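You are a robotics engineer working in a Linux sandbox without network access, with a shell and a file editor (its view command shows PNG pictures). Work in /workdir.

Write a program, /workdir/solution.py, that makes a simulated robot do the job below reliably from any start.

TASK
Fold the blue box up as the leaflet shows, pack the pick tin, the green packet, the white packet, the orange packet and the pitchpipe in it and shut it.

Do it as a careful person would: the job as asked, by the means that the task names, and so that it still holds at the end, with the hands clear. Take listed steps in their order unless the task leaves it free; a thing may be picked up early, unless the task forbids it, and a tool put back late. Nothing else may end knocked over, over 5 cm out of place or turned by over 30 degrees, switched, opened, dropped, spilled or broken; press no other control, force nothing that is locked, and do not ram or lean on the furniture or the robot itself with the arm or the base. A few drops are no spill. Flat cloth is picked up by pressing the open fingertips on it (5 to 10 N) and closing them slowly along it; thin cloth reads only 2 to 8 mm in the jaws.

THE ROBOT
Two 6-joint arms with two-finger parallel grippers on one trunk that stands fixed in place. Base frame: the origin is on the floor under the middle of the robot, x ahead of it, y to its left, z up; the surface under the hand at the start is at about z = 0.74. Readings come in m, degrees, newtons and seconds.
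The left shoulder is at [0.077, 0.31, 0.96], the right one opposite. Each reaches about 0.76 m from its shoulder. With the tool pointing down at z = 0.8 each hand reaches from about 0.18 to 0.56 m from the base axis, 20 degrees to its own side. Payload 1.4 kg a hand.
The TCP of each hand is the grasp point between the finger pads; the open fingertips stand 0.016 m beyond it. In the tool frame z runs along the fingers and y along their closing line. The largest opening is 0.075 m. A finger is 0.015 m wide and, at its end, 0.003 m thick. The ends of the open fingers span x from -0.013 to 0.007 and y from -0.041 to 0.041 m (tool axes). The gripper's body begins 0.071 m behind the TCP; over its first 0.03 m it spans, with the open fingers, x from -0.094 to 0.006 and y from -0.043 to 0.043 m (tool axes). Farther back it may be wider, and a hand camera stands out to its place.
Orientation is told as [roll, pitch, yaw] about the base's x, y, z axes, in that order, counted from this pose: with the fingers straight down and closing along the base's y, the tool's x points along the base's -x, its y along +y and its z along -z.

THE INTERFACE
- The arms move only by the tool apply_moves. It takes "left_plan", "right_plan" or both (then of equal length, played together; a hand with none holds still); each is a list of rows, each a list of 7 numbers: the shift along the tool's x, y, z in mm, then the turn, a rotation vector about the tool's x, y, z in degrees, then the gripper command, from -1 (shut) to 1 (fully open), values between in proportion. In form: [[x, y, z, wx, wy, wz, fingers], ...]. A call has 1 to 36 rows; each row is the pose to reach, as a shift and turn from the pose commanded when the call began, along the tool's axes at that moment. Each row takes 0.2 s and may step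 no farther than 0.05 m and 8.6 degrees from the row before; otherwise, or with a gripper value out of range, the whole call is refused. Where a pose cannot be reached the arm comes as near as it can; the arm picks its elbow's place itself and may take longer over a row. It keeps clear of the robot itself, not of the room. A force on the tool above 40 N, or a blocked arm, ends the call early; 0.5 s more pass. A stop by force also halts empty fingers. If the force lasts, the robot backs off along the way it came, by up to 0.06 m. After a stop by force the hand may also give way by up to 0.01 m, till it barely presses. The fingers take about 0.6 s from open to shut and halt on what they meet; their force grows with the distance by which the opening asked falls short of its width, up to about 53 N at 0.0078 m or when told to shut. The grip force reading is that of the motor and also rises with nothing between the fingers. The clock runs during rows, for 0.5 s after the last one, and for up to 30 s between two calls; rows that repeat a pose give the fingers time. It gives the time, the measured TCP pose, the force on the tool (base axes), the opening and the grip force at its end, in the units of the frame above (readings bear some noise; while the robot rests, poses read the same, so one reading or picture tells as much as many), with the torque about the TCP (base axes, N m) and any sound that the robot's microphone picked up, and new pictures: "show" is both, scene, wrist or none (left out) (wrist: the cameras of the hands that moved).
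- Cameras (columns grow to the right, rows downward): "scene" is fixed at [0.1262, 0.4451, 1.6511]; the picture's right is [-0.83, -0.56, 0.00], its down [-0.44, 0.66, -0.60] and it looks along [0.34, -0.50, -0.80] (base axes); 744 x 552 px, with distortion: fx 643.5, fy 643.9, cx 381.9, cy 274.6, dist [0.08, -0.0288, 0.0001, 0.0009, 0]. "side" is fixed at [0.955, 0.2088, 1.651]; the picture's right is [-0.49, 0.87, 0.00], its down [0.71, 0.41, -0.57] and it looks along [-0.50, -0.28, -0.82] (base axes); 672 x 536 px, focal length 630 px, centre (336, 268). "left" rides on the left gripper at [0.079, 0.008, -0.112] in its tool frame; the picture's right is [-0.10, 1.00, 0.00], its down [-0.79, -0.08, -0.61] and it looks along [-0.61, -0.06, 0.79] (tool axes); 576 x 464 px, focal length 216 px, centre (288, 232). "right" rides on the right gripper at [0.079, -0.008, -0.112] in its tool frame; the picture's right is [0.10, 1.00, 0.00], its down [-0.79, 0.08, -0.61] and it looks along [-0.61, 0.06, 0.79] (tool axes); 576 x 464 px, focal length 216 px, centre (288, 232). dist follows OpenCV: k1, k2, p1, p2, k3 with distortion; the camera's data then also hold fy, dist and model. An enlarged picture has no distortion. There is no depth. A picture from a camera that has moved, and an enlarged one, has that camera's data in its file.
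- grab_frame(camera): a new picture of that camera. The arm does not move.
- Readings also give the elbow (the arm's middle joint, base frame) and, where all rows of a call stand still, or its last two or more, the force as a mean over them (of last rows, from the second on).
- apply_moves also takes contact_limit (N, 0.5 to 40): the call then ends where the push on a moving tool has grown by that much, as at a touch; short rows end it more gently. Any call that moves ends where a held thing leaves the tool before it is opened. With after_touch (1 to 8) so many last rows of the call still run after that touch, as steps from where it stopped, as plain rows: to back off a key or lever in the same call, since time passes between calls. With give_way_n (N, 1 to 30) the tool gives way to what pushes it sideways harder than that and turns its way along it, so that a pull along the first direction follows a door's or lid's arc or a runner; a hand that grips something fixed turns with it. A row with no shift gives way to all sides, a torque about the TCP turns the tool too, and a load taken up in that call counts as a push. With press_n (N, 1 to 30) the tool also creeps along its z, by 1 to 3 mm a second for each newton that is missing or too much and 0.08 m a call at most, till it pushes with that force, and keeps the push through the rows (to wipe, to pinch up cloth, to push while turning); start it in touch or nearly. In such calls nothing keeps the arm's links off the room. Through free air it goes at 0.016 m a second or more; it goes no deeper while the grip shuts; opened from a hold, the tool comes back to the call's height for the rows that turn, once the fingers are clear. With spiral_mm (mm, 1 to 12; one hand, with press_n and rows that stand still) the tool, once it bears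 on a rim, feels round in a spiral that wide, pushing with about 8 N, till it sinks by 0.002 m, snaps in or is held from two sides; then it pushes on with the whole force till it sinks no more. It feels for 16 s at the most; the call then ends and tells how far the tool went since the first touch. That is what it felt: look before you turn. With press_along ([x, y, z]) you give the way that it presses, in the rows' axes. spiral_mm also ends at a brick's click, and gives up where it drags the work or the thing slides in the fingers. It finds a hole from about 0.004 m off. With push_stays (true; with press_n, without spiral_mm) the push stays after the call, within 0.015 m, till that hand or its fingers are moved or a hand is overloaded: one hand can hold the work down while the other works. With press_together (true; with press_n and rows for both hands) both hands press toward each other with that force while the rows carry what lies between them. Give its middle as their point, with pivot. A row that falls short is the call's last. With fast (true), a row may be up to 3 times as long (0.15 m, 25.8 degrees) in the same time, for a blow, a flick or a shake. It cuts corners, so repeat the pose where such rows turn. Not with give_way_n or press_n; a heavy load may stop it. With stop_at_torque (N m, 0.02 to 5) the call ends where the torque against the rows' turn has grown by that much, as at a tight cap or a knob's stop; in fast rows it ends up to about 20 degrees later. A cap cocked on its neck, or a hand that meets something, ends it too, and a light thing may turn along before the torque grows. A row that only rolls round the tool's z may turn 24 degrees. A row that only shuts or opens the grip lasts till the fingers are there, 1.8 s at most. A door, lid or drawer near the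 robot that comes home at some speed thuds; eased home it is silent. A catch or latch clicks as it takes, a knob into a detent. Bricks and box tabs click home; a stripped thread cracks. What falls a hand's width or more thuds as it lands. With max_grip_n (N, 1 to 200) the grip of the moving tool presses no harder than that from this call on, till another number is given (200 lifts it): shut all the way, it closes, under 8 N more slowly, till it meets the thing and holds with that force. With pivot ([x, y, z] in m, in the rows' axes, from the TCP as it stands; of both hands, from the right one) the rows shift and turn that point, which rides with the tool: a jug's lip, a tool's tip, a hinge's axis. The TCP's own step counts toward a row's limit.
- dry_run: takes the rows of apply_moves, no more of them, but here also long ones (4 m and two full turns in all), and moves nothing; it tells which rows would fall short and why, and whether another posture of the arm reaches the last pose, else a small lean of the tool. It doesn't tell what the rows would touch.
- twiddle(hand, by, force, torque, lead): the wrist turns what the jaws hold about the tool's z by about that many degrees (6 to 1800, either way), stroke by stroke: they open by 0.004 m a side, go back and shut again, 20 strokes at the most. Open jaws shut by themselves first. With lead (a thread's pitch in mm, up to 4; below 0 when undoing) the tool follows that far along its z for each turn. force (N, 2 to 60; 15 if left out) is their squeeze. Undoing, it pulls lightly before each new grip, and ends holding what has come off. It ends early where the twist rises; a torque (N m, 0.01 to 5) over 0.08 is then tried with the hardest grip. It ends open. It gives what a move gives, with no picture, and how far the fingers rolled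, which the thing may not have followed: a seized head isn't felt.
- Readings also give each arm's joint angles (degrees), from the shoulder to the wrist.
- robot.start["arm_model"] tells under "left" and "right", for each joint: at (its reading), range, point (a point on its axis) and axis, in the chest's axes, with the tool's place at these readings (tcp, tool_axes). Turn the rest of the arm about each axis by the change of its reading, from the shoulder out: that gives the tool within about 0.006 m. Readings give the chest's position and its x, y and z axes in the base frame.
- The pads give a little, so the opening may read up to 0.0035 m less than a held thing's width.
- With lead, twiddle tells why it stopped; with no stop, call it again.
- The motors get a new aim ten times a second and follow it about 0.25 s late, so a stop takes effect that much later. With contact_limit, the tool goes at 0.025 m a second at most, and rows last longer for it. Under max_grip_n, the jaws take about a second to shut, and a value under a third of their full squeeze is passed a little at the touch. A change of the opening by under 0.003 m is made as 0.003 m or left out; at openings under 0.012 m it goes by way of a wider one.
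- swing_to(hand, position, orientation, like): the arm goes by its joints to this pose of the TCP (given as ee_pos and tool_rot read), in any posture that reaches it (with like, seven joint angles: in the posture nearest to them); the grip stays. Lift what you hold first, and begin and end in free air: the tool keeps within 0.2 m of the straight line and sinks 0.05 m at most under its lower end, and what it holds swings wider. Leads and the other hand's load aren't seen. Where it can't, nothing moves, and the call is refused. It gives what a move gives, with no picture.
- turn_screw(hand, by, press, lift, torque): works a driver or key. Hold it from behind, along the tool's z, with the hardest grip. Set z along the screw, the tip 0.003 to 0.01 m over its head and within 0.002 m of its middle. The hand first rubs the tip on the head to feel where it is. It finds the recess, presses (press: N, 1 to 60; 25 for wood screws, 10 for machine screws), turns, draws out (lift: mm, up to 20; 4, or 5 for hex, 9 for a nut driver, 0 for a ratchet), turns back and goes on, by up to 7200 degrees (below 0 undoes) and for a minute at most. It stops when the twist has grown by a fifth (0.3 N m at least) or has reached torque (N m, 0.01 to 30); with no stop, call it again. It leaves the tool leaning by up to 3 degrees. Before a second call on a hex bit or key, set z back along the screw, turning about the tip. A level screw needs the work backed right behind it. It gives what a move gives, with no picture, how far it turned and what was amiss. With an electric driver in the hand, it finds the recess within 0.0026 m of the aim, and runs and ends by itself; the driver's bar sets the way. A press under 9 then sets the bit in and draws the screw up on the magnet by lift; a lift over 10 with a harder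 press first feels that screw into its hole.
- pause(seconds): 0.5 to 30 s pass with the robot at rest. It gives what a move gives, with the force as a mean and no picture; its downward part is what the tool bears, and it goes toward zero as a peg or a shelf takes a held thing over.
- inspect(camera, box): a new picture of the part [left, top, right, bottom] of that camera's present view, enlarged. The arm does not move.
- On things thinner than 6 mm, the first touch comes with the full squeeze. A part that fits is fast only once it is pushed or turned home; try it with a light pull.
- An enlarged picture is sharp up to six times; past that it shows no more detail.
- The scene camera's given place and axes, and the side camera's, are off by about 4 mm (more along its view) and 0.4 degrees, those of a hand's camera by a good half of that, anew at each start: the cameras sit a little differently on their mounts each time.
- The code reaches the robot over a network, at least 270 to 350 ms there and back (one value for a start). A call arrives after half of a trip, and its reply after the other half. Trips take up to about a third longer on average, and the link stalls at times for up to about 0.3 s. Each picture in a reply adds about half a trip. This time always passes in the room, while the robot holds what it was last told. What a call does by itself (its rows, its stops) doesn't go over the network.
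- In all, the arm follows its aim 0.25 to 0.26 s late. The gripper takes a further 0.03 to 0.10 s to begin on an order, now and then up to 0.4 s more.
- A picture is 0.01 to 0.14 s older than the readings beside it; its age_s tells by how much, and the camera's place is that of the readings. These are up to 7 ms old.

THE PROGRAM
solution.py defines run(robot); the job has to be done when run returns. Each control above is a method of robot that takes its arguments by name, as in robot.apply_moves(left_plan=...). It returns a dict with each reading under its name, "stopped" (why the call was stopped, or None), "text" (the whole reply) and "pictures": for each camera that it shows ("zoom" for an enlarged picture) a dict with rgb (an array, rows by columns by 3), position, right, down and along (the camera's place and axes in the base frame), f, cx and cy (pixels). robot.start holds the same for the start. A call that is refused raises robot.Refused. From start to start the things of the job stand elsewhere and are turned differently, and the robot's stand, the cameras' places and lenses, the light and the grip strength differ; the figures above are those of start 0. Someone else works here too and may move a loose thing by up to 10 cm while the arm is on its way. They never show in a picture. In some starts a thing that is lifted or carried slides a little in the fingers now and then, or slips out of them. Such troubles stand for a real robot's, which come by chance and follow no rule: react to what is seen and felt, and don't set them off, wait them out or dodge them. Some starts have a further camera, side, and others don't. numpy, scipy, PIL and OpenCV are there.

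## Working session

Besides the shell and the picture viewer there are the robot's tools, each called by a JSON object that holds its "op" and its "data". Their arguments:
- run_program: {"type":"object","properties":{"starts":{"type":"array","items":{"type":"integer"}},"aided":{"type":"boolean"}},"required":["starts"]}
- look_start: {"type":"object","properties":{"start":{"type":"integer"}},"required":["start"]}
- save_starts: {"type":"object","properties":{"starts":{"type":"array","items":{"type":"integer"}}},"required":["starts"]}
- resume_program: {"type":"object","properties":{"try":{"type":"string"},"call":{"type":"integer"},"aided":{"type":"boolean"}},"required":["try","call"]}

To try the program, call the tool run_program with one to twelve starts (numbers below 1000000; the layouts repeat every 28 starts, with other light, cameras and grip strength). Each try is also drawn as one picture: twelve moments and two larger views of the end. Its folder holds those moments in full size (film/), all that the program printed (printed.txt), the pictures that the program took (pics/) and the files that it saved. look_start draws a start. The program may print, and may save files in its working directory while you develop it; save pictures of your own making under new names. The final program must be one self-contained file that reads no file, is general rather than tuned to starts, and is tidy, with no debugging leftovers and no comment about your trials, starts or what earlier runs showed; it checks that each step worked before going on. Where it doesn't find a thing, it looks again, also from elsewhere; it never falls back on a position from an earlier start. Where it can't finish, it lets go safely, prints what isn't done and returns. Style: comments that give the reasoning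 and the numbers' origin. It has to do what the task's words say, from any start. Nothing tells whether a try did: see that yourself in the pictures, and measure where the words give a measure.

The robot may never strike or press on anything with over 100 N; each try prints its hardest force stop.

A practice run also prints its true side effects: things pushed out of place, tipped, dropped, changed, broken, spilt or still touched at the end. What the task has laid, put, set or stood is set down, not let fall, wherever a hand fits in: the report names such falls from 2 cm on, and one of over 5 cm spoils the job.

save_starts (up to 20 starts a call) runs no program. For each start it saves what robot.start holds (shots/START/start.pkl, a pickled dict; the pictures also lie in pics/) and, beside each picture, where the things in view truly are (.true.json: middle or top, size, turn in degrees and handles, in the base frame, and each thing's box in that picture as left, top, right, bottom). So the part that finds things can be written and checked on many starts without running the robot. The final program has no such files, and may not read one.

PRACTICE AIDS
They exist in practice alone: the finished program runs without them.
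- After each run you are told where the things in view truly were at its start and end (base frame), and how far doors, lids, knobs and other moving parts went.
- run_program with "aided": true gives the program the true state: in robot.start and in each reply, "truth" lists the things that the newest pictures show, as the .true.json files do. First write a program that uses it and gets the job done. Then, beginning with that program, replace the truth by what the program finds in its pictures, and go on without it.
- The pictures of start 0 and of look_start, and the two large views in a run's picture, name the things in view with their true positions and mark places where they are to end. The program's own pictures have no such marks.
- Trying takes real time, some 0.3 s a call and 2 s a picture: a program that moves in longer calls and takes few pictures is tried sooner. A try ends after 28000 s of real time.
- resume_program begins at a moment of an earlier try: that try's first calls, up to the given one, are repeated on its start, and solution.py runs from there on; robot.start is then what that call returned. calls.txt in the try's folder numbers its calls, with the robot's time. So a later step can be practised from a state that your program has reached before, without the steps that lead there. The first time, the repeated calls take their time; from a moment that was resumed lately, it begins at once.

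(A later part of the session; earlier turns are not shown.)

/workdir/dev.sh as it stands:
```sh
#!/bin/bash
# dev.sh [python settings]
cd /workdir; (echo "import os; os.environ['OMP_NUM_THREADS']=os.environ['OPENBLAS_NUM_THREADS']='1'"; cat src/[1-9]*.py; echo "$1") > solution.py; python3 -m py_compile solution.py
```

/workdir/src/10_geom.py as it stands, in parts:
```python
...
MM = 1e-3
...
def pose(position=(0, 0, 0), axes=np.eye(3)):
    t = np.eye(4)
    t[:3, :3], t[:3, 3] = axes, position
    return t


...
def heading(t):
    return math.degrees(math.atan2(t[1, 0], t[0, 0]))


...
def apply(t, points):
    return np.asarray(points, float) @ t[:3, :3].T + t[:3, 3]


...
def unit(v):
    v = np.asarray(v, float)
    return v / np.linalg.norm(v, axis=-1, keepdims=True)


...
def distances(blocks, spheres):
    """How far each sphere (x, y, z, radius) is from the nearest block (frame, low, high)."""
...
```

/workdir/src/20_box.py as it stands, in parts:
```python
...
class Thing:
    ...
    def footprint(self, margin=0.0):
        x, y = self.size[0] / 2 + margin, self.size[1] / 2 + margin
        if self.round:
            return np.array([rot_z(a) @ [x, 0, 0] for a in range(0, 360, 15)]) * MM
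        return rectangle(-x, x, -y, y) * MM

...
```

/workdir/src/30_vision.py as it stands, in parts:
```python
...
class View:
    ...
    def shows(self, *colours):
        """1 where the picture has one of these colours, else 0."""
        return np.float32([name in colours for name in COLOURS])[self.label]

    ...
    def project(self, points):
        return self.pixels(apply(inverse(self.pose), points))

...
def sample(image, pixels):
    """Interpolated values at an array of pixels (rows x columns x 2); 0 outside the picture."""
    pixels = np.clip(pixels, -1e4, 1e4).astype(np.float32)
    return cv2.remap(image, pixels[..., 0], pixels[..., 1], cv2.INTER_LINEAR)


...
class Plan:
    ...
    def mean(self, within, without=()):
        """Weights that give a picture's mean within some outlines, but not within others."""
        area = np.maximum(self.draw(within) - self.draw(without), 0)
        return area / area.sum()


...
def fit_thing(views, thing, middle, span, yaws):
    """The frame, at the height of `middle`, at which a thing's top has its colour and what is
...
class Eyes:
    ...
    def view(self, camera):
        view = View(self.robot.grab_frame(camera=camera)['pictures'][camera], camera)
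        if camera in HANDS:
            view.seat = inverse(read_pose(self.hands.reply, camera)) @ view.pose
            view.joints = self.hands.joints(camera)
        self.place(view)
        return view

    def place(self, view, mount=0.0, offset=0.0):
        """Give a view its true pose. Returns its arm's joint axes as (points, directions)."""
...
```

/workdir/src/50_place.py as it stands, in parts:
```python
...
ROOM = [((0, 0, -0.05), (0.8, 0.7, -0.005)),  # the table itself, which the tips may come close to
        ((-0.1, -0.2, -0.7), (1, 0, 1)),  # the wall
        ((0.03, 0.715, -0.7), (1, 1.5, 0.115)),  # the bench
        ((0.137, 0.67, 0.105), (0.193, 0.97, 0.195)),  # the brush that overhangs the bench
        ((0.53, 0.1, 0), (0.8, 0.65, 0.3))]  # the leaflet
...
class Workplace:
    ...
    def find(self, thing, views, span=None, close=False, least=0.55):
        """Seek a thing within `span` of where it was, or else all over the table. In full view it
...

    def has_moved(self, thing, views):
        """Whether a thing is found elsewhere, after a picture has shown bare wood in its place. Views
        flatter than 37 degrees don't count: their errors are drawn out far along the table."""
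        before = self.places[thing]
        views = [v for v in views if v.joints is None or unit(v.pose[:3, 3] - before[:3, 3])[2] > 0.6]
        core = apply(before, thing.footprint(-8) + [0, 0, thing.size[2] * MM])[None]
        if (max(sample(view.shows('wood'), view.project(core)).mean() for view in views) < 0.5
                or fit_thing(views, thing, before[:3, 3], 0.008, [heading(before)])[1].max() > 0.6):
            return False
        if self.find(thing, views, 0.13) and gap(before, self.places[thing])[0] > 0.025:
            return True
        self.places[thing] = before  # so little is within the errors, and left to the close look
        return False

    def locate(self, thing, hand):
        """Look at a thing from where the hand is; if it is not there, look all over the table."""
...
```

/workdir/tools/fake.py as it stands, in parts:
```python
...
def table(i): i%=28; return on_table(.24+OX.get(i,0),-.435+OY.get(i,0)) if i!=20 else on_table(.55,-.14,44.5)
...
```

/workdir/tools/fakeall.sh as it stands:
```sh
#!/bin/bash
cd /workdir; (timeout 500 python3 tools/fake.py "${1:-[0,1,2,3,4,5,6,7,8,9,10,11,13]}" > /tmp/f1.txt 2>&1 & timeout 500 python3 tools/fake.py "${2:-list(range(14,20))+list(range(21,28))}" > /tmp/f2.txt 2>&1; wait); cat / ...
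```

View /workdir/v/a.png

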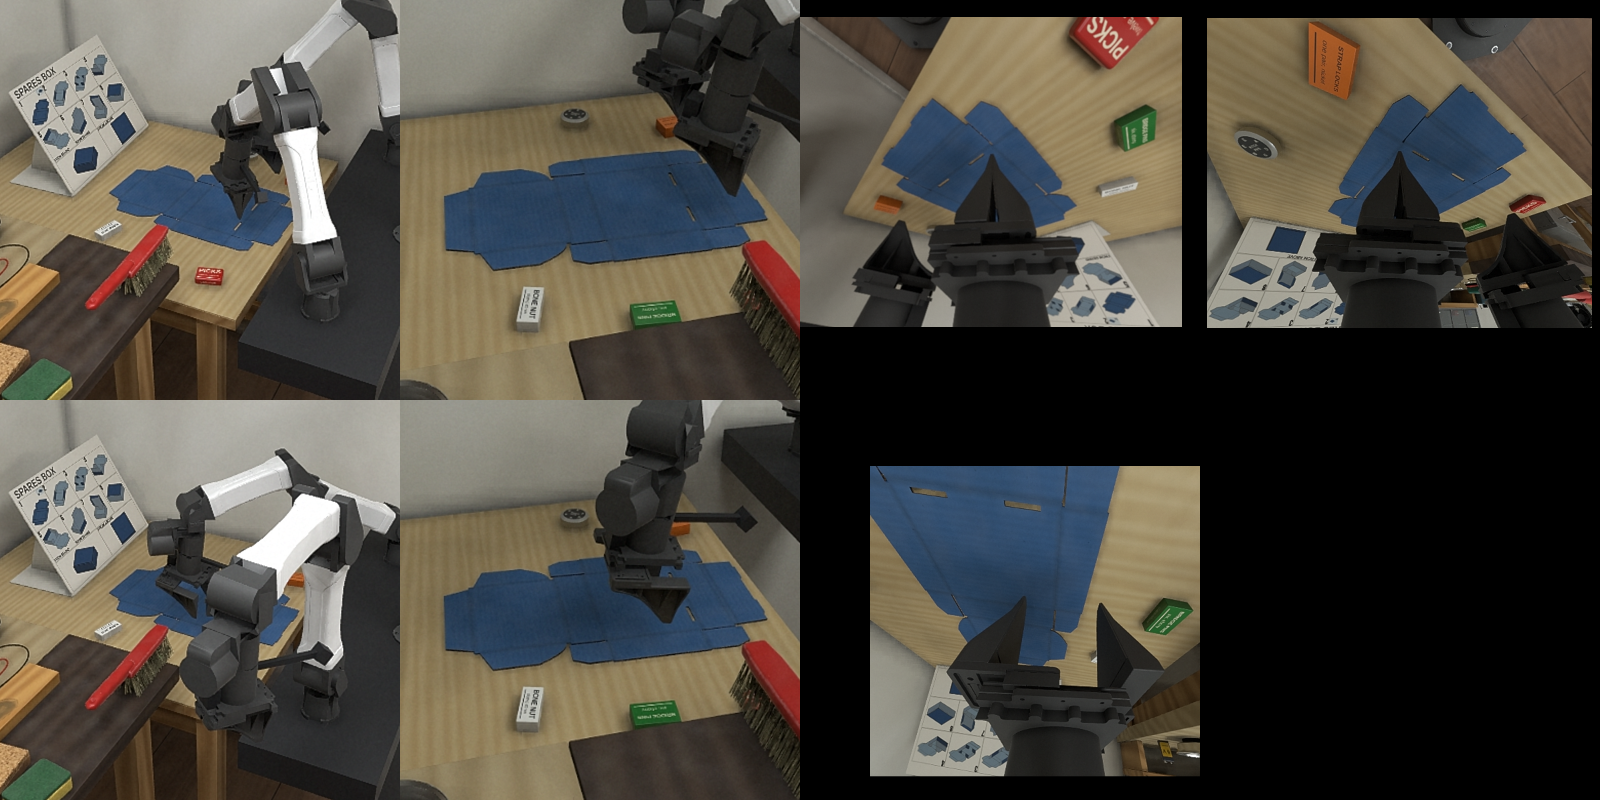

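```bash
cd /workdir && python3 - <<'E'
import sys
sys.path.insert(0,'tools'); from sub import sub
sub('50_place.py',[
(("    def has_moved(self","        if self.find(thing, views, 0.13)"),'''    def has_moved(self, thing, views):
        """Whether a thing is found elsewhere, after a picture has shown bare wood in its place. Views
        flatter than 37 degrees don't count: their errors are drawn out far along the table."""
        def shows_wood(view):  # and not the bench or the brush's bristles, which have the same hue
            sight = np.linspace([*before[:3, 3], 0.01], [*view.pose[:3, 3], 0.01], 60)
            return (distances([(self.table, *block) for block in ROOM[1:]], sight).min() > 0
                    and sample(view.shows('wood'), view.project(core)).mean() > 0.5)

        before = self.places[thing]
        views = [v for v in views if v.joints is None or unit(v.pose[:3, 3] - before[:3, 3])[2] > 0.6]
        core = apply(before, thing.footprint(-8) + [0, 0, thing.size[2] * MM])[None]
        if (not any(map(shows_wood, views))
                or fit_thing(views, thing, before[:3, 3], 0.008, [heading(before)])[1].max() > 0.6):
            return False
''')])
E
./dev.sh "STOP=None"; WHY=1 tools/fakeall.sh '[0,2,5,7,8]' '[13,26,27,12]'
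```

```text
0 0 0  | 
2 0.05 -0.05  | carry/brush:-3m5ar
5 0 0  | 
7 0 -0.1 NO | sweep/brush:-0m4l
8 0 -0.1  | sweep/brush:-0m4l
13 0 -0.1  | sweep/brush:-0m4l
26 0.05 -0.05 NO | 
27 -0.05 -0.1  | 
12 0 0 NO | drag/hands:4m5b-m5a
```

{"op": "run_program", "data": {"starts": [169,171,172,174,176,178,180,183,184,185,192,194], "aided": true}}

```text
start 169: the program ran to its end; ended at 887 s after 504 calls; force stops 0; side effects: none; picture: runs/108_start169/film.png
truly, at the start (base frame, m): blue box middle [0.332, -0.197, 0.741], turned -80.0 degrees; pick tin middle [0.269, 0.066, 0.748], turned 121.0 degrees; blue box inside top [0.334, -0.197, 0.743], turned -80.0 degrees; green packet middle [0.493, 0.144, 0.749], turned -139.0 degrees; white packet middle [0.403, 0.044, 0.748], turned -158.0 degrees; orange packet middle [0.582, -0.375, 0.75], turned -44.0 degrees; pitchpipe middle [0.342, -0.407, 0.748], turned 11.0 degrees; hand brush middle [0.355, 0.335, 0.889], turned -88.0 degrees; sponge middle [0.352, 0.625, 0.866]; maple blank middle [0.524, 0.52, 0.862], turned -90.0 degrees; blue box right side middle [0.351, -0.306, 0.741], turned to 0.0 degrees (shut 90.0, open 0.0); blue box right front ear middle [0.255, -0.322, 0.741], turned to -0.0 degrees (shut 90.0, open 0.0); sanding block middle [0.435, 0.625, 0.865], turned -84.0 degrees; blue box front wall middle [0.238, -0.214, 0.741], turned to -0.0 degrees (shut 90.0, open 0.0); blue box wall top middle [0.212, -0.218, 0.741], turned to -0.0 degrees (shut 90.0, open 0.0); blue box inner wall middle [0.186, -0.223, 0.741], turned to -0.0 degrees (shut 90.0, open 0.0)
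truly, at the end (base frame, m): blue box inside top [0.339, -0.121, 0.743], turned -93.0 degrees; blue box right lid wing middle [0.337, -0.202, 0.77], turned to 93.5 degrees (shut 90.0, open 0.0); blue box right side middle [0.332, -0.208, 0.765], turned to 89.5 degrees (shut 90.0, open 0.0); sponge middle [0.352, 0.625, 0.866]; blue box wall top middle [0.269, -0.117, 0.788], turned to 91.1 degrees (shut 90.0, open 0.0); blue box lid middle [0.344, -0.122, 0.788], turned to 93.3 degrees (shut 90.0, open 0.0); blue box lid flap middle [0.277, -0.118, 0.768], turned to 86.4 degrees (shut 90.0, open 0.0); blue box inner wall middle [0.273, -0.117, 0.765], turned to 88.0 degrees (shut 90.0, open 0.0); blue box front wall middle [0.265, -0.117, 0.765], turned to 89.4 degrees (shut 90.0, open 0.0); blue box back wall middle [0.41, -0.126, 0.765], turned to 87.4 degrees (shut 90.0, open 0.0); hand brush middle [0.355, 0.335, 0.889], turned -88.0 degrees; sanding block middle [0.435, 0.625, 0.865], turned -84.0 degrees; blue box left lid wing middle [0.346, -0.042, 0.77], turned to 96.7 degrees (shut 90.0, open 0.0); blue box left back ear middle [0.409, -0.065, 0.765], turned to 89.6 degrees (shut 90.0, open 0.0); blue box left side middle [0.342, -0.035, 0.765], turned to 89.5 degrees (shut 90.0, open 0.0); maple blank middle [0.524, 0.52, 0.862], turned -90.0 degrees
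truly, parts that move: blue box right side turns from 90 (shut) to 0 (open) degrees: 0 at the start, 0 to 148.2 on the way, 89.5 at the end; blue box right front ear turns from 90 (shut) to 0 (open) degrees: -0 at the start, -33.7 to 155.3 on the way, 89.6 at the end; blue box front wall turns from 90 (shut) to 0 (open) degrees: -0 at the start, -0 to 90.5 on the way, 89.4 at the end; blue box wall top turns from 90 (shut) to 0 (open) degrees: -0 at the start, -0 to 96.1 on the way, 91.1 at the end; blue box inner wall turns from 90 (shut) to 0 (open) degrees: -0 at the start, -0 to 111.5 on the way, 88 at the end; blue box right back ear turns from 90 (shut) to 0 (open) degrees: 0 at the start, -33.7 to 162 on the way, 90 at the end; blue box back wall turns from 90 (shut) to 0 (open) degrees: -0 at the start, -0.1 to 90.5 on the way, 87.4 at the end; blue box right lid wing turns from 90 (shut) to 0 (open) degrees: 0 at the start, 0 to 164.8 on the way, 93.5 at the end
done

start 171: the program ran to its end; ended at 916 s after 521 calls; force stops 0; side effects: none; picture: runs/108_start171/film.png
truly, at the start (base frame, m): blue box middle [0.419, -0.076, 0.741], turned -116.0 degrees; pick tin middle [0.4, 0.208, 0.748], turned 67.0 degrees; blue box inside top [0.421, -0.077, 0.743], turned -116.0 degrees; green packet middle [0.492, 0.149, 0.749], turned 34.0 degrees; white packet middle [0.61, 0.073, 0.748], turned 21.0 degrees; orange packet middle [0.384, -0.336, 0.75], turned 118.0 degrees; pitchpipe middle [0.737, -0.28, 0.748], turned 22.0 degrees; hand brush middle [0.455, 0.385, 0.889], turned -88.0 degrees; blue box right side middle [0.37, -0.175, 0.741], turned to 0.0 degrees (shut 90.0, open 0.0); blue box right front ear middle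 [0.283, -0.131, 0.741], turned to -0.0 degrees (shut 90.0, open 0.0); blue box right back ear middle [0.455, -0.217, 0.741], turned to 0.0 degrees (shut 90.0, open 0.0); blue box front wall middle [0.334, -0.034, 0.741], turned to -0.0 degrees (shut 90.0, open 0.0); blue box wall top middle [0.31, -0.022, 0.741], turned to -0.0 degrees (shut 90.0, open 0.0); blue box back wall middle [0.505, -0.119, 0.741], turned to -0.0 degrees (shut 90.0, open 0.0); blue box inner wall middle [0.286, -0.01, 0.741], turned to -0.0 degrees (shut 90.0, open 0.0); blue box right lid wing middle [0.544, -0.249, 0.741], turned to 0.0 degrees (shut 90.0, open 0.0)
truly, at the end (base frame, m): blue box middle [0.36, -0.084, 0.741], turned -94.0 degrees; blue box inside top [0.362, -0.084, 0.743], turned -94.0 degrees; blue box right lid wing middle [0.359, -0.165, 0.772], turned to 94.0 degrees (shut 90.0, open 0.0); blue box right side middle [0.355, -0.171, 0.765], turned to 89.4 degrees (shut 90.0, open 0.0); blue box wall top middle [0.292, -0.08, 0.788], turned to 92.0 degrees (shut 90.0, open 0.0); blue box lid flap middle [0.3, -0.08, 0.772], turned to 87.7 degrees (shut 90.0, open 0.0); blue box lid middle [0.368, -0.085, 0.79], turned to 91.8 degrees (shut 90.0, open 0.0); blue box front wall middle [0.289, -0.08, 0.765], turned to 89.4 degrees (shut 90.0, open 0.0); blue box inner wall middle [0.296, -0.08, 0.765], turned to 87.1 degrees (shut 90.0, open 0.0); blue box back wall middle [0.433, -0.089, 0.765], turned to 87.3 degrees (shut 90.0, open 0.0); blue box left lid wing middle [0.369, -0.005, 0.772], turned to 98.5 degrees (shut 90.0, open 0.0); blue box left side middle [0.366, 0.002, 0.765], turned to 89.8 degrees (shut 90.0, open 0.0); blue box left back ear middle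 [0.432, -0.028, 0.765], turned to 89.5 degrees (shut 90.0, open 0.0); sponge middle [0.452, 0.675, 0.866]; hand brush middle [0.455, 0.385, 0.889], turned -88.0 degrees
truly, parts that move: blue box right side turns from 90 (shut) to 0 (open) degrees: 0 at the start, 0 to 148.4 on the way, 89.4 at the end; blue box right front ear turns from 90 (shut) to 0 (open) degrees: -0 at the start, -34.4 to 156.1 on the way, 89.6 at the end; blue box right back ear turns from 90 (shut) to 0 (open) degrees: 0 at the start, -34.4 to 159.6 on the way, 89.8 at the end; blue box front wall turns from 90 (shut) to 0 (open) degrees: -0 at the start, -0 to 90.5 on the way, 89.4 at the end; blue box wall top turns from 90 (shut) to 0 (open) degrees: -0 at the start, -0 to 96.5 on the way, 92 at the end; blue box back wall turns from 90 (shut) to 0 (open) degrees: -0 at the start, -0.1 to 90.5 on the way, 87.3 at the end; blue box inner wall turns from 90 (shut) to 0 (open) degrees: -0 at the start, -0 to 111.4 on the way, 87.1 at the end; blue box right lid wing turns from 90 (shut) to 0 (open) degrees: 0 at the start, 0 to 165.5 on the way, 94 at the end
done

start 172: the program ran to its end; ended at 814 s after 437 calls; force stops 0; side effects: none; picture: runs/108_start172/film.png
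truly, at the start (base frame, m): blue box middle [0.386, -0.065, 0.741], turned -100.0 degrees; pick tin middle [0.33, 0.201, 0.748], turned -133.0 degrees; blue box inside top [0.388, -0.065, 0.743], turned -100.0 degrees; green packet middle [0.545, 0.166, 0.749], turned 96.0 degrees; white packet middle [0.426, 0.125, 0.748], turned -156.0 degrees; orange packet middle [0.357, -0.264, 0.75], turned 94.0 degrees; pitchpipe middle [0.432, -0.356, 0.748], turned 138.0 degrees; hand brush middle [0.405, 0.385, 0.889], turned -88.0 degrees; blue box right front ear middle [0.272, -0.157, 0.741], turned to -0.0 degrees (shut 90.0, open 0.0); blue box right side middle [0.368, -0.173, 0.741], turned to 0.0 degrees (shut 90.0, open 0.0); blue box front wall middle [0.292, -0.049, 0.741], turned to -0.0 degrees (shut 90.0, open 0.0); blue box wall top middle [0.266, -0.044, 0.741], turned to -0.0 degrees (shut 90.0, open 0.0); blue box inner wall middle [0.24, -0.04, 0.741], turned to -0.0 degrees (shut 90.0, open 0.0); blue box right back ear middle [0.461, -0.189, 0.741], turned to 0.0 degrees (shut 90.0, open 0.0); sponge middle [0.402, 0.675, 0.866]; blue box back wall middle [0.48, -0.081, 0.741], turned to -0.0 degrees (shut 90.0, open 0.0)
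truly, at the end (base frame, m): blue box inside top [0.34, -0.088, 0.743], turned -93.0 degrees; blue box right lid wing middle [0.339, -0.17, 0.771], turned to 89.8 degrees (shut 90.0, open 0.0); blue box right side middle [0.334, -0.174, 0.765], turned to 89.5 degrees (shut 90.0, open 0.0); blue box wall top middle [0.27, -0.084, 0.788], turned to 92.5 degrees (shut 90.0, open 0.0); blue box lid middle [0.345, -0.088, 0.788], turned to 92.7 degrees (shut 90.0, open 0.0); blue box lid flap middle [0.278, -0.085, 0.769], turned to 86.8 degrees (shut 90.0, open 0.0); blue box front wall middle [0.266, -0.084, 0.765], turned to 89.4 degrees (shut 90.0, open 0.0); blue box inner wall middle [0.273, -0.085, 0.765], turned to 86.7 degrees (shut 90.0, open 0.0); blue box back wall middle [0.411, -0.091, 0.765], turned to 87.4 degrees (shut 90.0, open 0.0); sponge middle [0.402, 0.675, 0.866]; blue box left lid wing middle [0.346, -0.008, 0.771], turned to 98.4 degrees (shut 90.0, open 0.0); hand brush middle [0.405, 0.385, 0.889], turned -88.0 degrees; blue box left side middle [0.342, -0.001, 0.765], turned to 89.5 degrees (shut 90.0, open 0.0); blue box left back ear middle [0.409, -0.03, 0.765], turned to 89.4 degrees (shut 90.0, open 0.0); sanding block middle [0.485, 0.675, 0.865], turned -84.0 degrees
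truly, parts that move: blue box right front ear turns from 90 (shut) to 0 (open) degrees: -0 at the start, -52.1 to 155.6 on the way, 89.6 at the end; blue box right side turns from 90 (shut) to 0 (open) degrees: 0 at the start, -0.1 to 152.9 on the way, 89.5 at the end; blue box front wall turns from 90 (shut) to 0 (open) degrees: -0 at the start, -0.2 to 90.5 on the way, 89.4 at the end; blue box wall top turns from 90 (shut) to 0 (open) degrees: -0 at the start, -0 to 94.5 on the way, 92.5 at the end; blue box inner wall turns from 90 (shut) to 0 (open) degrees: -0 at the start, -0 to 110.8 on the way, 86.7 at the end; blue box right back ear turns from 90 (shut) to 0 (open) degrees: 0 at the start, -52.1 to 160.8 on the way, 89.9 at the end; blue box back wall turns from 90 (shut) to 0 (open) degrees: -0 at the start, -0.1 to 90.5 on the way, 87.4 at the end; blue box left front ear turns from 90 (shut) to 0 (open) degrees: -0 at the start, -37.6 to 158.9 on the way, 89.6 at the end
done

start 174: the program ran to its end; ended at 836 s after 431 calls; force stops 0; side effects: none; picture: runs/108_start174/film.png
truly, at the start (base frame, m): blue box middle [0.497, -0.097, 0.741], turned -119.0 degrees; pick tin middle [0.524, 0.198, 0.748], turned -167.0 degrees; blue box inside top [0.498, -0.098, 0.743], turned -119.0 degrees; green packet middle [0.321, 0.06, 0.749], turned -135.0 degrees; white packet middle [0.643, 0.062, 0.748], turned -63.0 degrees; orange packet middle [0.361, -0.266, 0.75], turned 174.0 degrees; pitchpipe middle [0.332, -0.346, 0.748], turned -138.0 degrees; hand brush middle [0.405, 0.385, 0.889], turned -88.0 degrees; sponge middle [0.402, 0.675, 0.866]; sanding block middle [0.485, 0.675, 0.865], turned -84.0 degrees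; maple blank middle [0.574, 0.57, 0.862], turned -90.0 degrees; blue box right front ear middle [0.358, -0.145, 0.741], turned to -0.0 degrees (shut 90.0, open 0.0); blue box right side middle [0.442, -0.193, 0.741], turned to 0.0 degrees (shut 90.0, open 0.0); black test lead middle [0.675, 0.49, 0.855]; blue box right back ear middle [0.525, -0.24, 0.741], turned to 0.0 degrees (shut 90.0, open 0.0); blue box front wall middle [0.414, -0.051, 0.741], turned to -0.0 degrees (shut 90.0, open 0.0)
truly, at the end (base frame, m): blue box middle [0.346, -0.084, 0.741], turned -90.0 degrees; blue box inside top [0.348, -0.084, 0.743], turned -90.0 degrees; white packet middle [0.325, -0.081, 0.751], turned 0.0 degrees; orange packet middle [0.322, -0.131, 0.753], turned 179.0 degrees; pitchpipe middle [0.381, -0.123, 0.751], turned -138.0 degrees; blue box right lid wing middle [0.35, -0.165, 0.771], turned to 93.1 degrees (shut 90.0, open 0.0); blue box right side middle [0.346, -0.17, 0.765], turned to 89.3 degrees (shut 90.0, open 0.0); blue box right front ear middle [0.278, -0.141, 0.765], turned to 89.6 degrees (shut 90.0, open 0.0); blue box wall top middle [0.278, -0.084, 0.788], turned to 90.7 degrees (shut 90.0, open 0.0); blue box lid middle [0.353, -0.084, 0.789], turned to 92.4 degrees (shut 90.0, open 0.0); blue box lid flap middle [0.286, -0.084, 0.77], turned to 87.1 degrees (shut 90.0, open 0.0); blue box front wall middle [0.274, -0.084, 0.765], turned to 89.4 degrees (shut 90.0, open 0.0); blue box inner wall middle [0.281, -0.084, 0.765], turned to 88.4 degrees (shut 90.0, open 0.0); blue box right back ear middle [0.415, -0.144, 0.765], turned to 89.4 degrees (shut 90.0, open 0.0); blue box back wall middle [0.419, -0.083, 0.765], turned to 87.3 degrees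 (shut 90.0, open 0.0); sponge middle [0.402, 0.675, 0.866]
truly, parts that move: blue box right front ear turns from 90 (shut) to 0 (open) degrees: -0 at the start, -35.7 to 156.5 on the way, 89.6 at the end; blue box right side turns from 90 (shut) to 0 (open) degrees: 0 at the start, -0.1 to 148.7 on the way, 89.3 at the end; blue box right back ear turns from 90 (shut) to 0 (open) degrees: 0 at the start, -35.7 to 158.1 on the way, 89.4 at the end; blue box front wall turns from 90 (shut) to 0 (open) degrees: -0 at the start, -0 to 90.6 on the way, 89.4 at the end; blue box wall top turns from 90 (shut) to 0 (open) degrees: -0 at the start, -0 to 96.4 on the way, 90.7 at the end; blue box inner wall turns from 90 (shut) to 0 (open) degrees: 0 at the start, 0 to 110.5 on the way, 88.4 at the end; blue box left front ear turns from 90 (shut) to 0 (open) degrees: -0 at the start, -38.2 to 158.5 on the way, 89.6 at the end; blue box left side turns from 90 (shut) to 0 (open) degrees: 0 at the start, -0.1 to 149.4 on the way, 89.3 at the end
done

start 176: the program ran to its end; ended at 1013 s after 561 calls; force stops 0; side effects: none; picture: runs/108_start176/film.png
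truly, at the start (base frame, m): blue box middle [0.445, -0.22, 0.741], turned -75.0 degrees; pick tin middle [0.447, -0.022, 0.748], turned -144.0 degrees; blue box inside top [0.446, -0.22, 0.743], turned -75.0 degrees; green packet middle [0.557, 0.037, 0.749], turned 130.0 degrees; white packet middle [0.331, 0.101, 0.748], turned -179.0 degrees; orange packet middle [0.3, -0.411, 0.75], turned -69.0 degrees; pitchpipe middle [0.588, -0.419, 0.748], turned 169.0 degrees; hand brush middle [0.405, 0.285, 0.889], turned -88.0 degrees; blue box right front ear middle [0.379, -0.352, 0.741], turned to -0.0 degrees (shut 90.0, open 0.0); sponge middle [0.402, 0.575, 0.866]; blue box inner wall middle [0.301, -0.259, 0.741], turned to 0.0 degrees (shut 90.0, open 0.0); blue box wall top middle [0.327, -0.252, 0.741], turned to -0.0 degrees (shut 90.0, open 0.0); blue box front wall middle [0.353, -0.245, 0.741], turned to -0.0 degrees (shut 90.0, open 0.0); blue box right side middle [0.474, -0.327, 0.741], turned to 0.0 degrees (shut 90.0, open 0.0); sanding block middle [0.485, 0.575, 0.865], turned -84.0 degrees; maple blank middle [0.574, 0.47, 0.862], turned -90.0 degrees
truly, at the end (base frame, m): blue box inside top [0.338, -0.135, 0.743], turned -93.0 degrees; blue box right lid wing middle [0.336, -0.217, 0.77], turned to 91.0 degrees (shut 90.0, open 0.0); blue box right side middle [0.332, -0.222, 0.765], turned to 89.4 degrees (shut 90.0, open 0.0); sponge middle [0.402, 0.575, 0.866]; blue box wall top middle [0.268, -0.131, 0.788], turned to 91.2 degrees (shut 90.0, open 0.0); blue box lid middle [0.344, -0.135, 0.788], turned to 93.2 degrees (shut 90.0, open 0.0); blue box lid flap middle [0.276, -0.132, 0.768], turned to 86.4 degrees (shut 90.0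, open 0.0); blue box front wall middle [0.265, -0.131, 0.765], turned to 89.4 degrees (shut 90.0, open 0.0); blue box inner wall middle [0.272, -0.131, 0.765], turned to 88.0 degrees (shut 90.0, open 0.0); blue box back wall middle [0.409, -0.139, 0.765], turned to 87.4 degrees (shut 90.0, open 0.0); sanding block middle [0.485, 0.575, 0.865], turned -84.0 degrees; blue box left lid wing middle [0.345, -0.056, 0.77], turned to 98.4 degrees (shut 90.0, open 0.0); blue box left side middle [0.341, -0.048, 0.765], turned to 89.4 degrees (shut 90.0, open 0.0); hand brush middle [0.405, 0.285, 0.889], turned -88.0 degrees
truly, parts that move: blue box right front ear turns from 90 (shut) to 0 (open) degrees: -0 at the start, -38.5 to 153.5 on the way, 89.6 at the end; blue box inner wall turns from 90 (shut) to 0 (open) degrees: 0 at the start, 0 to 110.3 on the way, 88 at the end; blue box wall top turns from 90 (shut) to 0 (open) degrees: -0 at the start, -0 to 95.3 on the way, 91.2 at the end; blue box front wall turns from 90 (shut) to 0 (open) degrees: -0 at the start, -0.1 to 90.5 on the way, 89.4 at the end; blue box right side turns from 90 (shut) to 0 (open) degrees: 0 at the start, 0 to 149.4 on the way, 89.4 at the end; blue box left front ear turns from 90 (shut) to 0 (open) degrees: -0 at the start, -48.5 to 159.6 on the way, 89.6 at the end; blue box left side turns from 90 (shut) to 0 (open) degrees: 0 at the start, -0.1 to 152.1 on the way, 89.4 at the end; blue box back wall turns from 90 (shut) to 0 (open) degrees: -0 at the start, -0 to 90.5 on the way, 87.4 at the end
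done

start 178: the program ran to its end; ended at 821 s after 384 calls; force stops 0; side effects: none; picture: runs/108_start178/film.png
truly, at the start (base frame, m): blue box middle [0.426, -0.097, 0.741], turned -89.0 degrees; pick tin middle [0.482, 0.156, 0.748], turned 23.0 degrees; blue box inside top [0.428, -0.097, 0.743], turned -89.0 degrees; green packet middle [0.315, 0.168, 0.749], turned -18.0 degrees; white packet middle [0.358, 0.085, 0.748], turned 4.0 degrees; orange packet middle [0.334, -0.267, 0.75], turned -6.0 degrees; pitchpipe middle [0.527, -0.336, 0.748], turned 12.0 degrees; blue box left front ear middle [0.326, 0.011, 0.741], turned to -0.0 degrees (shut 90.0, open 0.0); blue box inner wall middle [0.277, -0.1, 0.741], turned to 0.0 degrees (shut 90.0, open 0.0); blue box wall top middle [0.304, -0.099, 0.741], turned to -0.0 degrees (shut 90.0, open 0.0); blue box right front ear middle [0.331, -0.209, 0.741], turned to -0.0 degrees (shut 90.0, open 0.0); blue box front wall middle [0.331, -0.098, 0.741], turned to -0.0 degrees (shut 90.0, open 0.0); blue box left side middle [0.424, 0.014, 0.741], turned to 0.0 degrees (shut 90.0, open 0.0); blue box right side middle [0.428, -0.207, 0.741], turned to 0.0 degrees (shut 90.0, open 0.0); blue box left back ear middle [0.518, 0.015, 0.741], turned to 0.0 degrees (shut 90.0, open 0.0); blue box right back ear middle [0.523, -0.205, 0.741], turned to 0.0 degrees (shut 90.0, open 0.0)
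truly, at the end (base frame, m): blue box middle [0.342, -0.086, 0.741], turned -92.0 degrees; pick tin middle [0.382, -0.055, 0.751], turned 86.0 degrees; blue box inside top [0.343, -0.087, 0.743], turned -92.0 degrees; green packet middle [0.326, -0.039, 0.752], turned -3.0 degrees; white packet middle [0.322, -0.089, 0.751], turned -2.0 degrees; orange packet middle [0.317, -0.134, 0.753], turned 0.0 degrees; pitchpipe middle [0.376, -0.127, 0.751], turned 7.0 degrees; blue box right lid wing middle [0.342, -0.168, 0.773], turned to 90.6 degrees (shut 90.0, open 0.0); blue box right side middle [0.338, -0.173, 0.765], turned to 89.3 degrees (shut 90.0, open 0.0); blue box right front ear middle [0.271, -0.141, 0.765], turned to 89.6 degrees (shut 90.0, open 0.0); blue box wall top middle [0.273, -0.084, 0.789], turned to 90.1 degrees (shut 90.0, open 0.0); blue box lid middle [0.349, -0.087, 0.79], turned to 91.1 degrees (shut 90.0, open 0.0); blue box lid flap middle [0.281, -0.084, 0.773], turned to 88.2 degrees (shut 90.0, open 0.0); blue box inner wall middle [0.277, -0.084, 0.765], turned to 89.0 degrees (shut 90.0, open 0.0); blue box front wall middle [0.27, -0.084, 0.765], turned to 89.4 degrees (shut 90.0, open 0.0); blue box right back ear middle [0.407, -0.15, 0.765], turned to 89.7 degrees (shut 90.0, open 0.0)
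truly, parts that move: blue box left front ear turns from 90 (shut) to 0 (open) degrees: -0 at the start, -47.1 to 158.6 on the way, 89.6 at the end; blue box inner wall turns from 90 (shut) to 0 (open) degrees: 0 at the start, 0 to 112.4 on the way, 89 at the end; blue box wall top turns from 90 (shut) to 0 (open) degrees: -0 at the start, -0 to 94.9 on the way, 90.1 at the end; blue box right front ear turns from 90 (shut) to 0 (open) degrees: -0 at the start, -39.6 to 155.8 on the way, 89.6 at the end; blue box front wall turns from 90 (shut) to 0 (open) degrees: -0 at the start, -0 to 90.5 on the way, 89.4 at the end; blue box left side turns from 90 (shut) to 0 (open) degrees: 0 at the start, 0 to 151.7 on the way, 89.3 at the end; blue box right side turns from 90 (shut) to 0 (open) degrees: 0 at the start, 0 to 149.7 on the way, 89.3 at the end; blue box left back ear turns from 90 (shut) to 0 (open) degrees: 0 at the start, -47 to 162.8 on the way, 89.9 at the end
done

start 180: the program ran to its end; ended at 1010 s after 584 calls; force stops 0; side effects: none; picture: runs/108_start180/film.png
truly, at the start (base frame, m): blue box middle [0.497, -0.065, 0.741], turned 103.0 degrees; pick tin middle [0.325, 0.131, 0.748], turned -163.0 degrees; blue box inside top [0.495, -0.065, 0.743], turned 103.0 degrees; green packet middle [0.389, 0.194, 0.749], turned 178.0 degrees; white packet middle [0.561, 0.166, 0.748], turned 45.0 degrees; orange packet middle [0.541, -0.273, 0.75], turned 169.0 degrees; pitchpipe middle [0.301, -0.283, 0.748], turned -106.0 degrees; blue box left lid wing middle [0.336, -0.204, 0.741], turned to 0.0 degrees (shut 90.0, open 0.0); blue box left back ear middle [0.429, -0.193, 0.741], turned to 0.0 degrees (shut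 90.0, open 0.0); blue box lid middle [0.316, -0.106, 0.741], turned to 0.0 degrees (shut 90.0, open 0.0); blue box right back ear middle [0.38, 0.021, 0.741], turned to 0.0 degrees (shut 90.0, open 0.0); blue box back wall middle [0.404, -0.086, 0.741], turned to -0.0 degrees (shut 90.0, open 0.0); blue box right lid wing middle [0.291, -0.009, 0.741], turned to 0.0 degrees (shut 90.0, open 0.0); blue box lid flap middle [0.233, -0.125, 0.741], turned to -0.0 degrees (shut 90.0, open 0.0); blue box right side middle [0.473, 0.042, 0.741], turned to 0.0 degrees (shut 90.0, open 0.0); blue box left side middle [0.522, -0.172, 0.741], turned to 0.0 degrees (shut 90.0, open 0.0)
truly, at the end (base frame, m): blue box inside top [0.355, -0.087, 0.743], turned -93.0 degrees; blue box right side middle [0.349, -0.173, 0.765], turned to 89.6 degrees (shut 90.0, open 0.0); blue box right lid wing middle [0.353, -0.169, 0.768], turned to 90.7 degrees (shut 90.0, open 0.0); blue box wall top middle [0.285, -0.083, 0.788], turned to 92.7 degrees (shut 90.0, open 0.0); blue box lid middle [0.36, -0.087, 0.786], turned to 94.4 degrees (shut 90.0, open 0.0); blue box front wall middle [0.281, -0.083, 0.765], turned to 89.4 degrees (shut 90.0, open 0.0); blue box inner wall middle [0.289, -0.083, 0.765], turned to 86.5 degrees (shut 90.0, open 0.0); blue box lid flap middle [0.293, -0.084, 0.765], turned to 85.3 degrees (shut 90.0, open 0.0); blue box back wall middle [0.426, -0.091, 0.765], turned to 87.5 degrees (shut 90.0, open 0.0); sponge middle [0.402, 0.675, 0.866]; blue box left lid wing middle [0.362, -0.007, 0.769], turned to 96.6 degrees (shut 90.0, open 0.0); hand brush middle [0.405, 0.385, 0.889], turned -88.0 degrees; blue box left side middle [0.358, 0.0, 0.765], turned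 to 89.6 degrees (shut 90.0, open 0.0); sanding block middle [0.485, 0.675, 0.865], turned -84.0 degrees
truly, parts that move: blue box left lid wing turns from 90 (shut) to 0 (open) degrees: 0 at the start, 0 to 170 on the way, 96.6 at the end; blue box left back ear turns from 90 (shut) to 0 (open) degrees: 0 at the start, -50.6 to 163.8 on the way, 92 at the end; blue box lid turns from 90 (shut) to 0 (open) degrees: 0 at the start, -0.8 to 94.4 on the way, 94.4 at the end; blue box right back ear turns from 90 (shut) to 0 (open) degrees: 0 at the start, -27.9 to 160 on the way, 89.6 at the end; blue box back wall turns from 90 (shut) to 0 (open) degrees: -0 at the start, -0.1 to 90.5 on the way, 87.5 at the end; blue box right lid wing turns from 90 (shut) to 0 (open) degrees: 0 at the start, 0 to 159.5 on the way, 90.7 at the end; blue box lid flap turns from 90 (shut) to 0 (open) degrees: -0 at the start, -0 to 124.6 on the way, 85.3 at the end; blue box right side turns from 90 (shut) to 0 (open) degrees: 0 at the start, -0.1 to 146.7 on the way, 89.6 at the end
done

start 183: the program ran to its end; ended at 877 s after 432 calls; force stops 0; side effects: none; picture: runs/108_start183/film.png
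truly, at the start (base frame, m): blue box middle [0.402, -0.088, 0.741], turned -98.0 degrees; pick tin middle [0.36, 0.115, 0.748], turned 93.0 degrees; blue box inside top [0.404, -0.088, 0.743], turned -98.0 degrees; green packet middle [0.685, 0.144, 0.749], turned -45.0 degrees; white packet middle [0.577, 0.072, 0.748], turned 19.0 degrees; orange packet middle [0.712, -0.263, 0.75], turned 178.0 degrees; pitchpipe middle [0.501, -0.411, 0.748], turned -85.0 degrees; sponge middle [0.402, 0.625, 0.866]; hand brush middle [0.405, 0.335, 0.889], turned -88.0 degrees; sanding block middle [0.485, 0.625, 0.865], turned -84.0 degrees; blue box right side middle [0.388, -0.197, 0.741], turned to 0.0 degrees (shut 90.0, open 0.0); blue box right front ear middle [0.291, -0.184, 0.741], turned to -0.0 degrees (shut 90.0, open 0.0); maple blank middle [0.574, 0.52, 0.862], turned -90.0 degrees; blue box right back ear middle [0.482, -0.209, 0.741], turned to 0.0 degrees (shut 90.0, open 0.0); blue box front wall middle [0.308, -0.075, 0.741], turned to -0.0 degrees (shut 90.0, open 0.0); blue box wall top middle [0.281, -0.071, 0.741], turned to -0.0 degrees (shut 90.0, open 0.0)
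truly, at the end (base frame, m): blue box middle [0.361, -0.115, 0.741], turned -90.0 degrees; pick tin middle [0.403, -0.08, 0.751], turned 90.0 degrees; blue box inside top [0.363, -0.115, 0.743], turned -90.0 degrees; white packet middle [0.341, -0.116, 0.751], turned 0.0 degrees; pitchpipe middle [0.395, -0.153, 0.751], turned -87.0 degrees; blue box right lid wing middle [0.365, -0.196, 0.772], turned to 90.5 degrees (shut 90.0, open 0.0); blue box right side middle [0.361, -0.201, 0.765], turned to 89.3 degrees (shut 90.0, open 0.0); blue box right front ear middle [0.293, -0.172, 0.765], turned to 89.6 degrees (shut 90.0, open 0.0); blue box wall top middle [0.293, -0.114, 0.789], turned to 90.3 degrees (shut 90.0, open 0.0); blue box lid middle [0.369, -0.115, 0.789], turned to 91.9 degrees (shut 90.0, open 0.0); blue box lid flap middle [0.301, -0.115, 0.771], turned to 87.5 degrees (shut 90.0, open 0.0); blue box front wall middle [0.29, -0.114, 0.765], turned to 89.4 degrees (shut 90.0, open 0.0); blue box inner wall middle [0.297, -0.115, 0.765], turned to 88.8 degrees (shut 90.0, open 0.0); blue box back wall middle [0.434, -0.115, 0.765], turned to 87.3 degrees (shut 90.0, open 0.0); sponge middle [0.402, 0.625, 0.866]; blue box left front ear middle [0.293, -0.057, 0.765], turned to 89.6 degrees (shut 90.0, open 0.0)
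truly, parts that move: blue box right side turns from 90 (shut) to 0 (open) degrees: 0 at the start, 0 to 146.9 on the way, 89.3 at the end; blue box right front ear turns from 90 (shut) to 0 (open) degrees: -0 at the start, -28.2 to 156.6 on the way, 89.6 at the end; blue box right back ear turns from 90 (shut) to 0 (open) degrees: 0 at the start, -28.1 to 160 on the way, 89.4 at the end; blue box front wall turns from 90 (shut) to 0 (open) degrees: -0 at the start, -0 to 90.6 on the way, 89.4 at the end; blue box wall top turns from 90 (shut) to 0 (open) degrees: -0 at the start, -0 to 94.2 on the way, 90.3 at the end; blue box inner wall turns from 90 (shut) to 0 (open) degrees: -0 at the start, -0 to 110.6 on the way, 88.8 at the end; blue box back wall turns from 90 (shut) to 0 (open) degrees: -0 at the start, -0.1 to 90.5 on the way, 87.3 at the end; blue box left front ear turns from 90 (shut) to 0 (open) degrees: -0 at the start, -42.5 to 161.3 on the way, 89.6 at the end
done

start 184: the program ran to its end; ended at 882 s after 472 calls; force stops 1, the hardest at 42 N; side effects: none; picture: runs/108_start184/film.png
truly, at the start (base frame, m): blue box middle [0.396, -0.053, 0.741], turned -96.0 degrees; pick tin middle [0.464, 0.185, 0.748], turned 114.0 degrees; blue box inside top [0.398, -0.053, 0.743], turned -96.0 degrees; green packet middle [0.336, 0.166, 0.749], turned -149.0 degrees; white packet middle [0.566, 0.153, 0.748], turned -135.0 degrees; orange packet middle [0.436, -0.359, 0.75], turned -164.0 degrees; pitchpipe middle [0.469, -0.288, 0.748], turned -82.0 degrees; hand brush middle [0.405, 0.385, 0.889], turned -88.0 degrees; blue box right front ear middle [0.289, -0.153, 0.741], turned to -0.0 degrees (shut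 90.0, open 0.0); blue box right side middle [0.386, -0.162, 0.741], turned to 0.0 degrees (shut 90.0, open 0.0); blue box front wall middle [0.302, -0.043, 0.741], turned to -0.0 degrees (shut 90.0, open 0.0); blue box wall top middle [0.275, -0.041, 0.741], turned to -0.0 degrees (shut 90.0, open 0.0); blue box inner wall middle [0.249, -0.038, 0.741], turned to -0.0 degrees (shut 90.0, open 0.0); sponge middle [0.402, 0.675, 0.866]; blue box right back ear middle [0.48, -0.172, 0.741], turned to 0.0 degrees (shut 90.0, open 0.0); blue box back wall middle [0.491, -0.062, 0.741], turned to -0.0 degrees (shut 90.0, open 0.0)
truly, at the end (base frame, m): blue box inside top [0.345, -0.087, 0.743], turned -91.0 degrees; blue box right lid wing middle [0.347, -0.169, 0.773], turned to 90.6 degrees (shut 90.0, open 0.0); blue box right side middle [0.343, -0.174, 0.765], turned to 89.3 degrees (shut 90.0, open 0.0); blue box wall top middle [0.275, -0.087, 0.789], turned to 90.2 degrees (shut 90.0, open 0.0); blue box lid middle [0.351, -0.088, 0.791], turned to 90.7 degrees (shut 90.0, open 0.0); blue box lid flap middle [0.284, -0.087, 0.774], turned to 88.5 degrees (shut 90.0, open 0.0); blue box front wall middle [0.272, -0.087, 0.765], turned to 89.4 degrees (shut 90.0, open 0.0); blue box inner wall middle [0.279, -0.087, 0.765], turned to 88.9 degrees (shut 90.0, open 0.0); blue box back wall middle [0.417, -0.088, 0.765], turned to 87.2 degrees (shut 90.0, open 0.0); blue box left lid wing middle [0.348, -0.008, 0.773], turned to 97.1 degrees (shut 90.0, open 0.0); sponge middle [0.402, 0.675, 0.866]; blue box left side middle [0.345, -0.001, 0.765], turned to 89.3 degrees (shut 90.0, open 0.0); blue box left back ear middle [0.413, -0.028, 0.765], turned to 89.4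 degrees (shut 90.0, open 0.0); hand brush middle [0.405, 0.385, 0.889], turned -88.0 degrees; sanding block middle [0.485, 0.675, 0.865], turned -84.0 degrees
truly, parts that move: blue box right front ear turns from 90 (shut) to 0 (open) degrees: -0 at the start, -34.2 to 155.8 on the way, 89.6 at the end; blue box right side turns from 90 (shut) to 0 (open) degrees: 0 at the start, -0.1 to 148.3 on the way, 89.3 at the end; blue box front wall turns from 90 (shut) to 0 (open) degrees: -0 at the start, -0 to 90.6 on the way, 89.4 at the end; blue box wall top turns from 90 (shut) to 0 (open) degrees: -0 at the start, -0 to 96.3 on the way, 90.2 at the end; blue box inner wall turns from 90 (shut) to 0 (open) degrees: -0 at the start, -0 to 108.2 on the way, 88.9 at the end; blue box right back ear turns from 90 (shut) to 0 (open) degrees: 0 at the start, -34.2 to 158.8 on the way, 89.8 at the end; blue box back wall turns from 90 (shut) to 0 (open) degrees: -0 at the start, -0.1 to 90.5 on the way, 87.2 at the end; blue box left front ear turns from 90 (shut) to 0 (open) degrees: -0 at the start, -37.3 to 159.2 on the way, 89.6 at the end
done

start 185: the program ran to its end; ended at 817 s after 392 calls; force stops 0; side effects: none; picture: runs/108_start185/film.png
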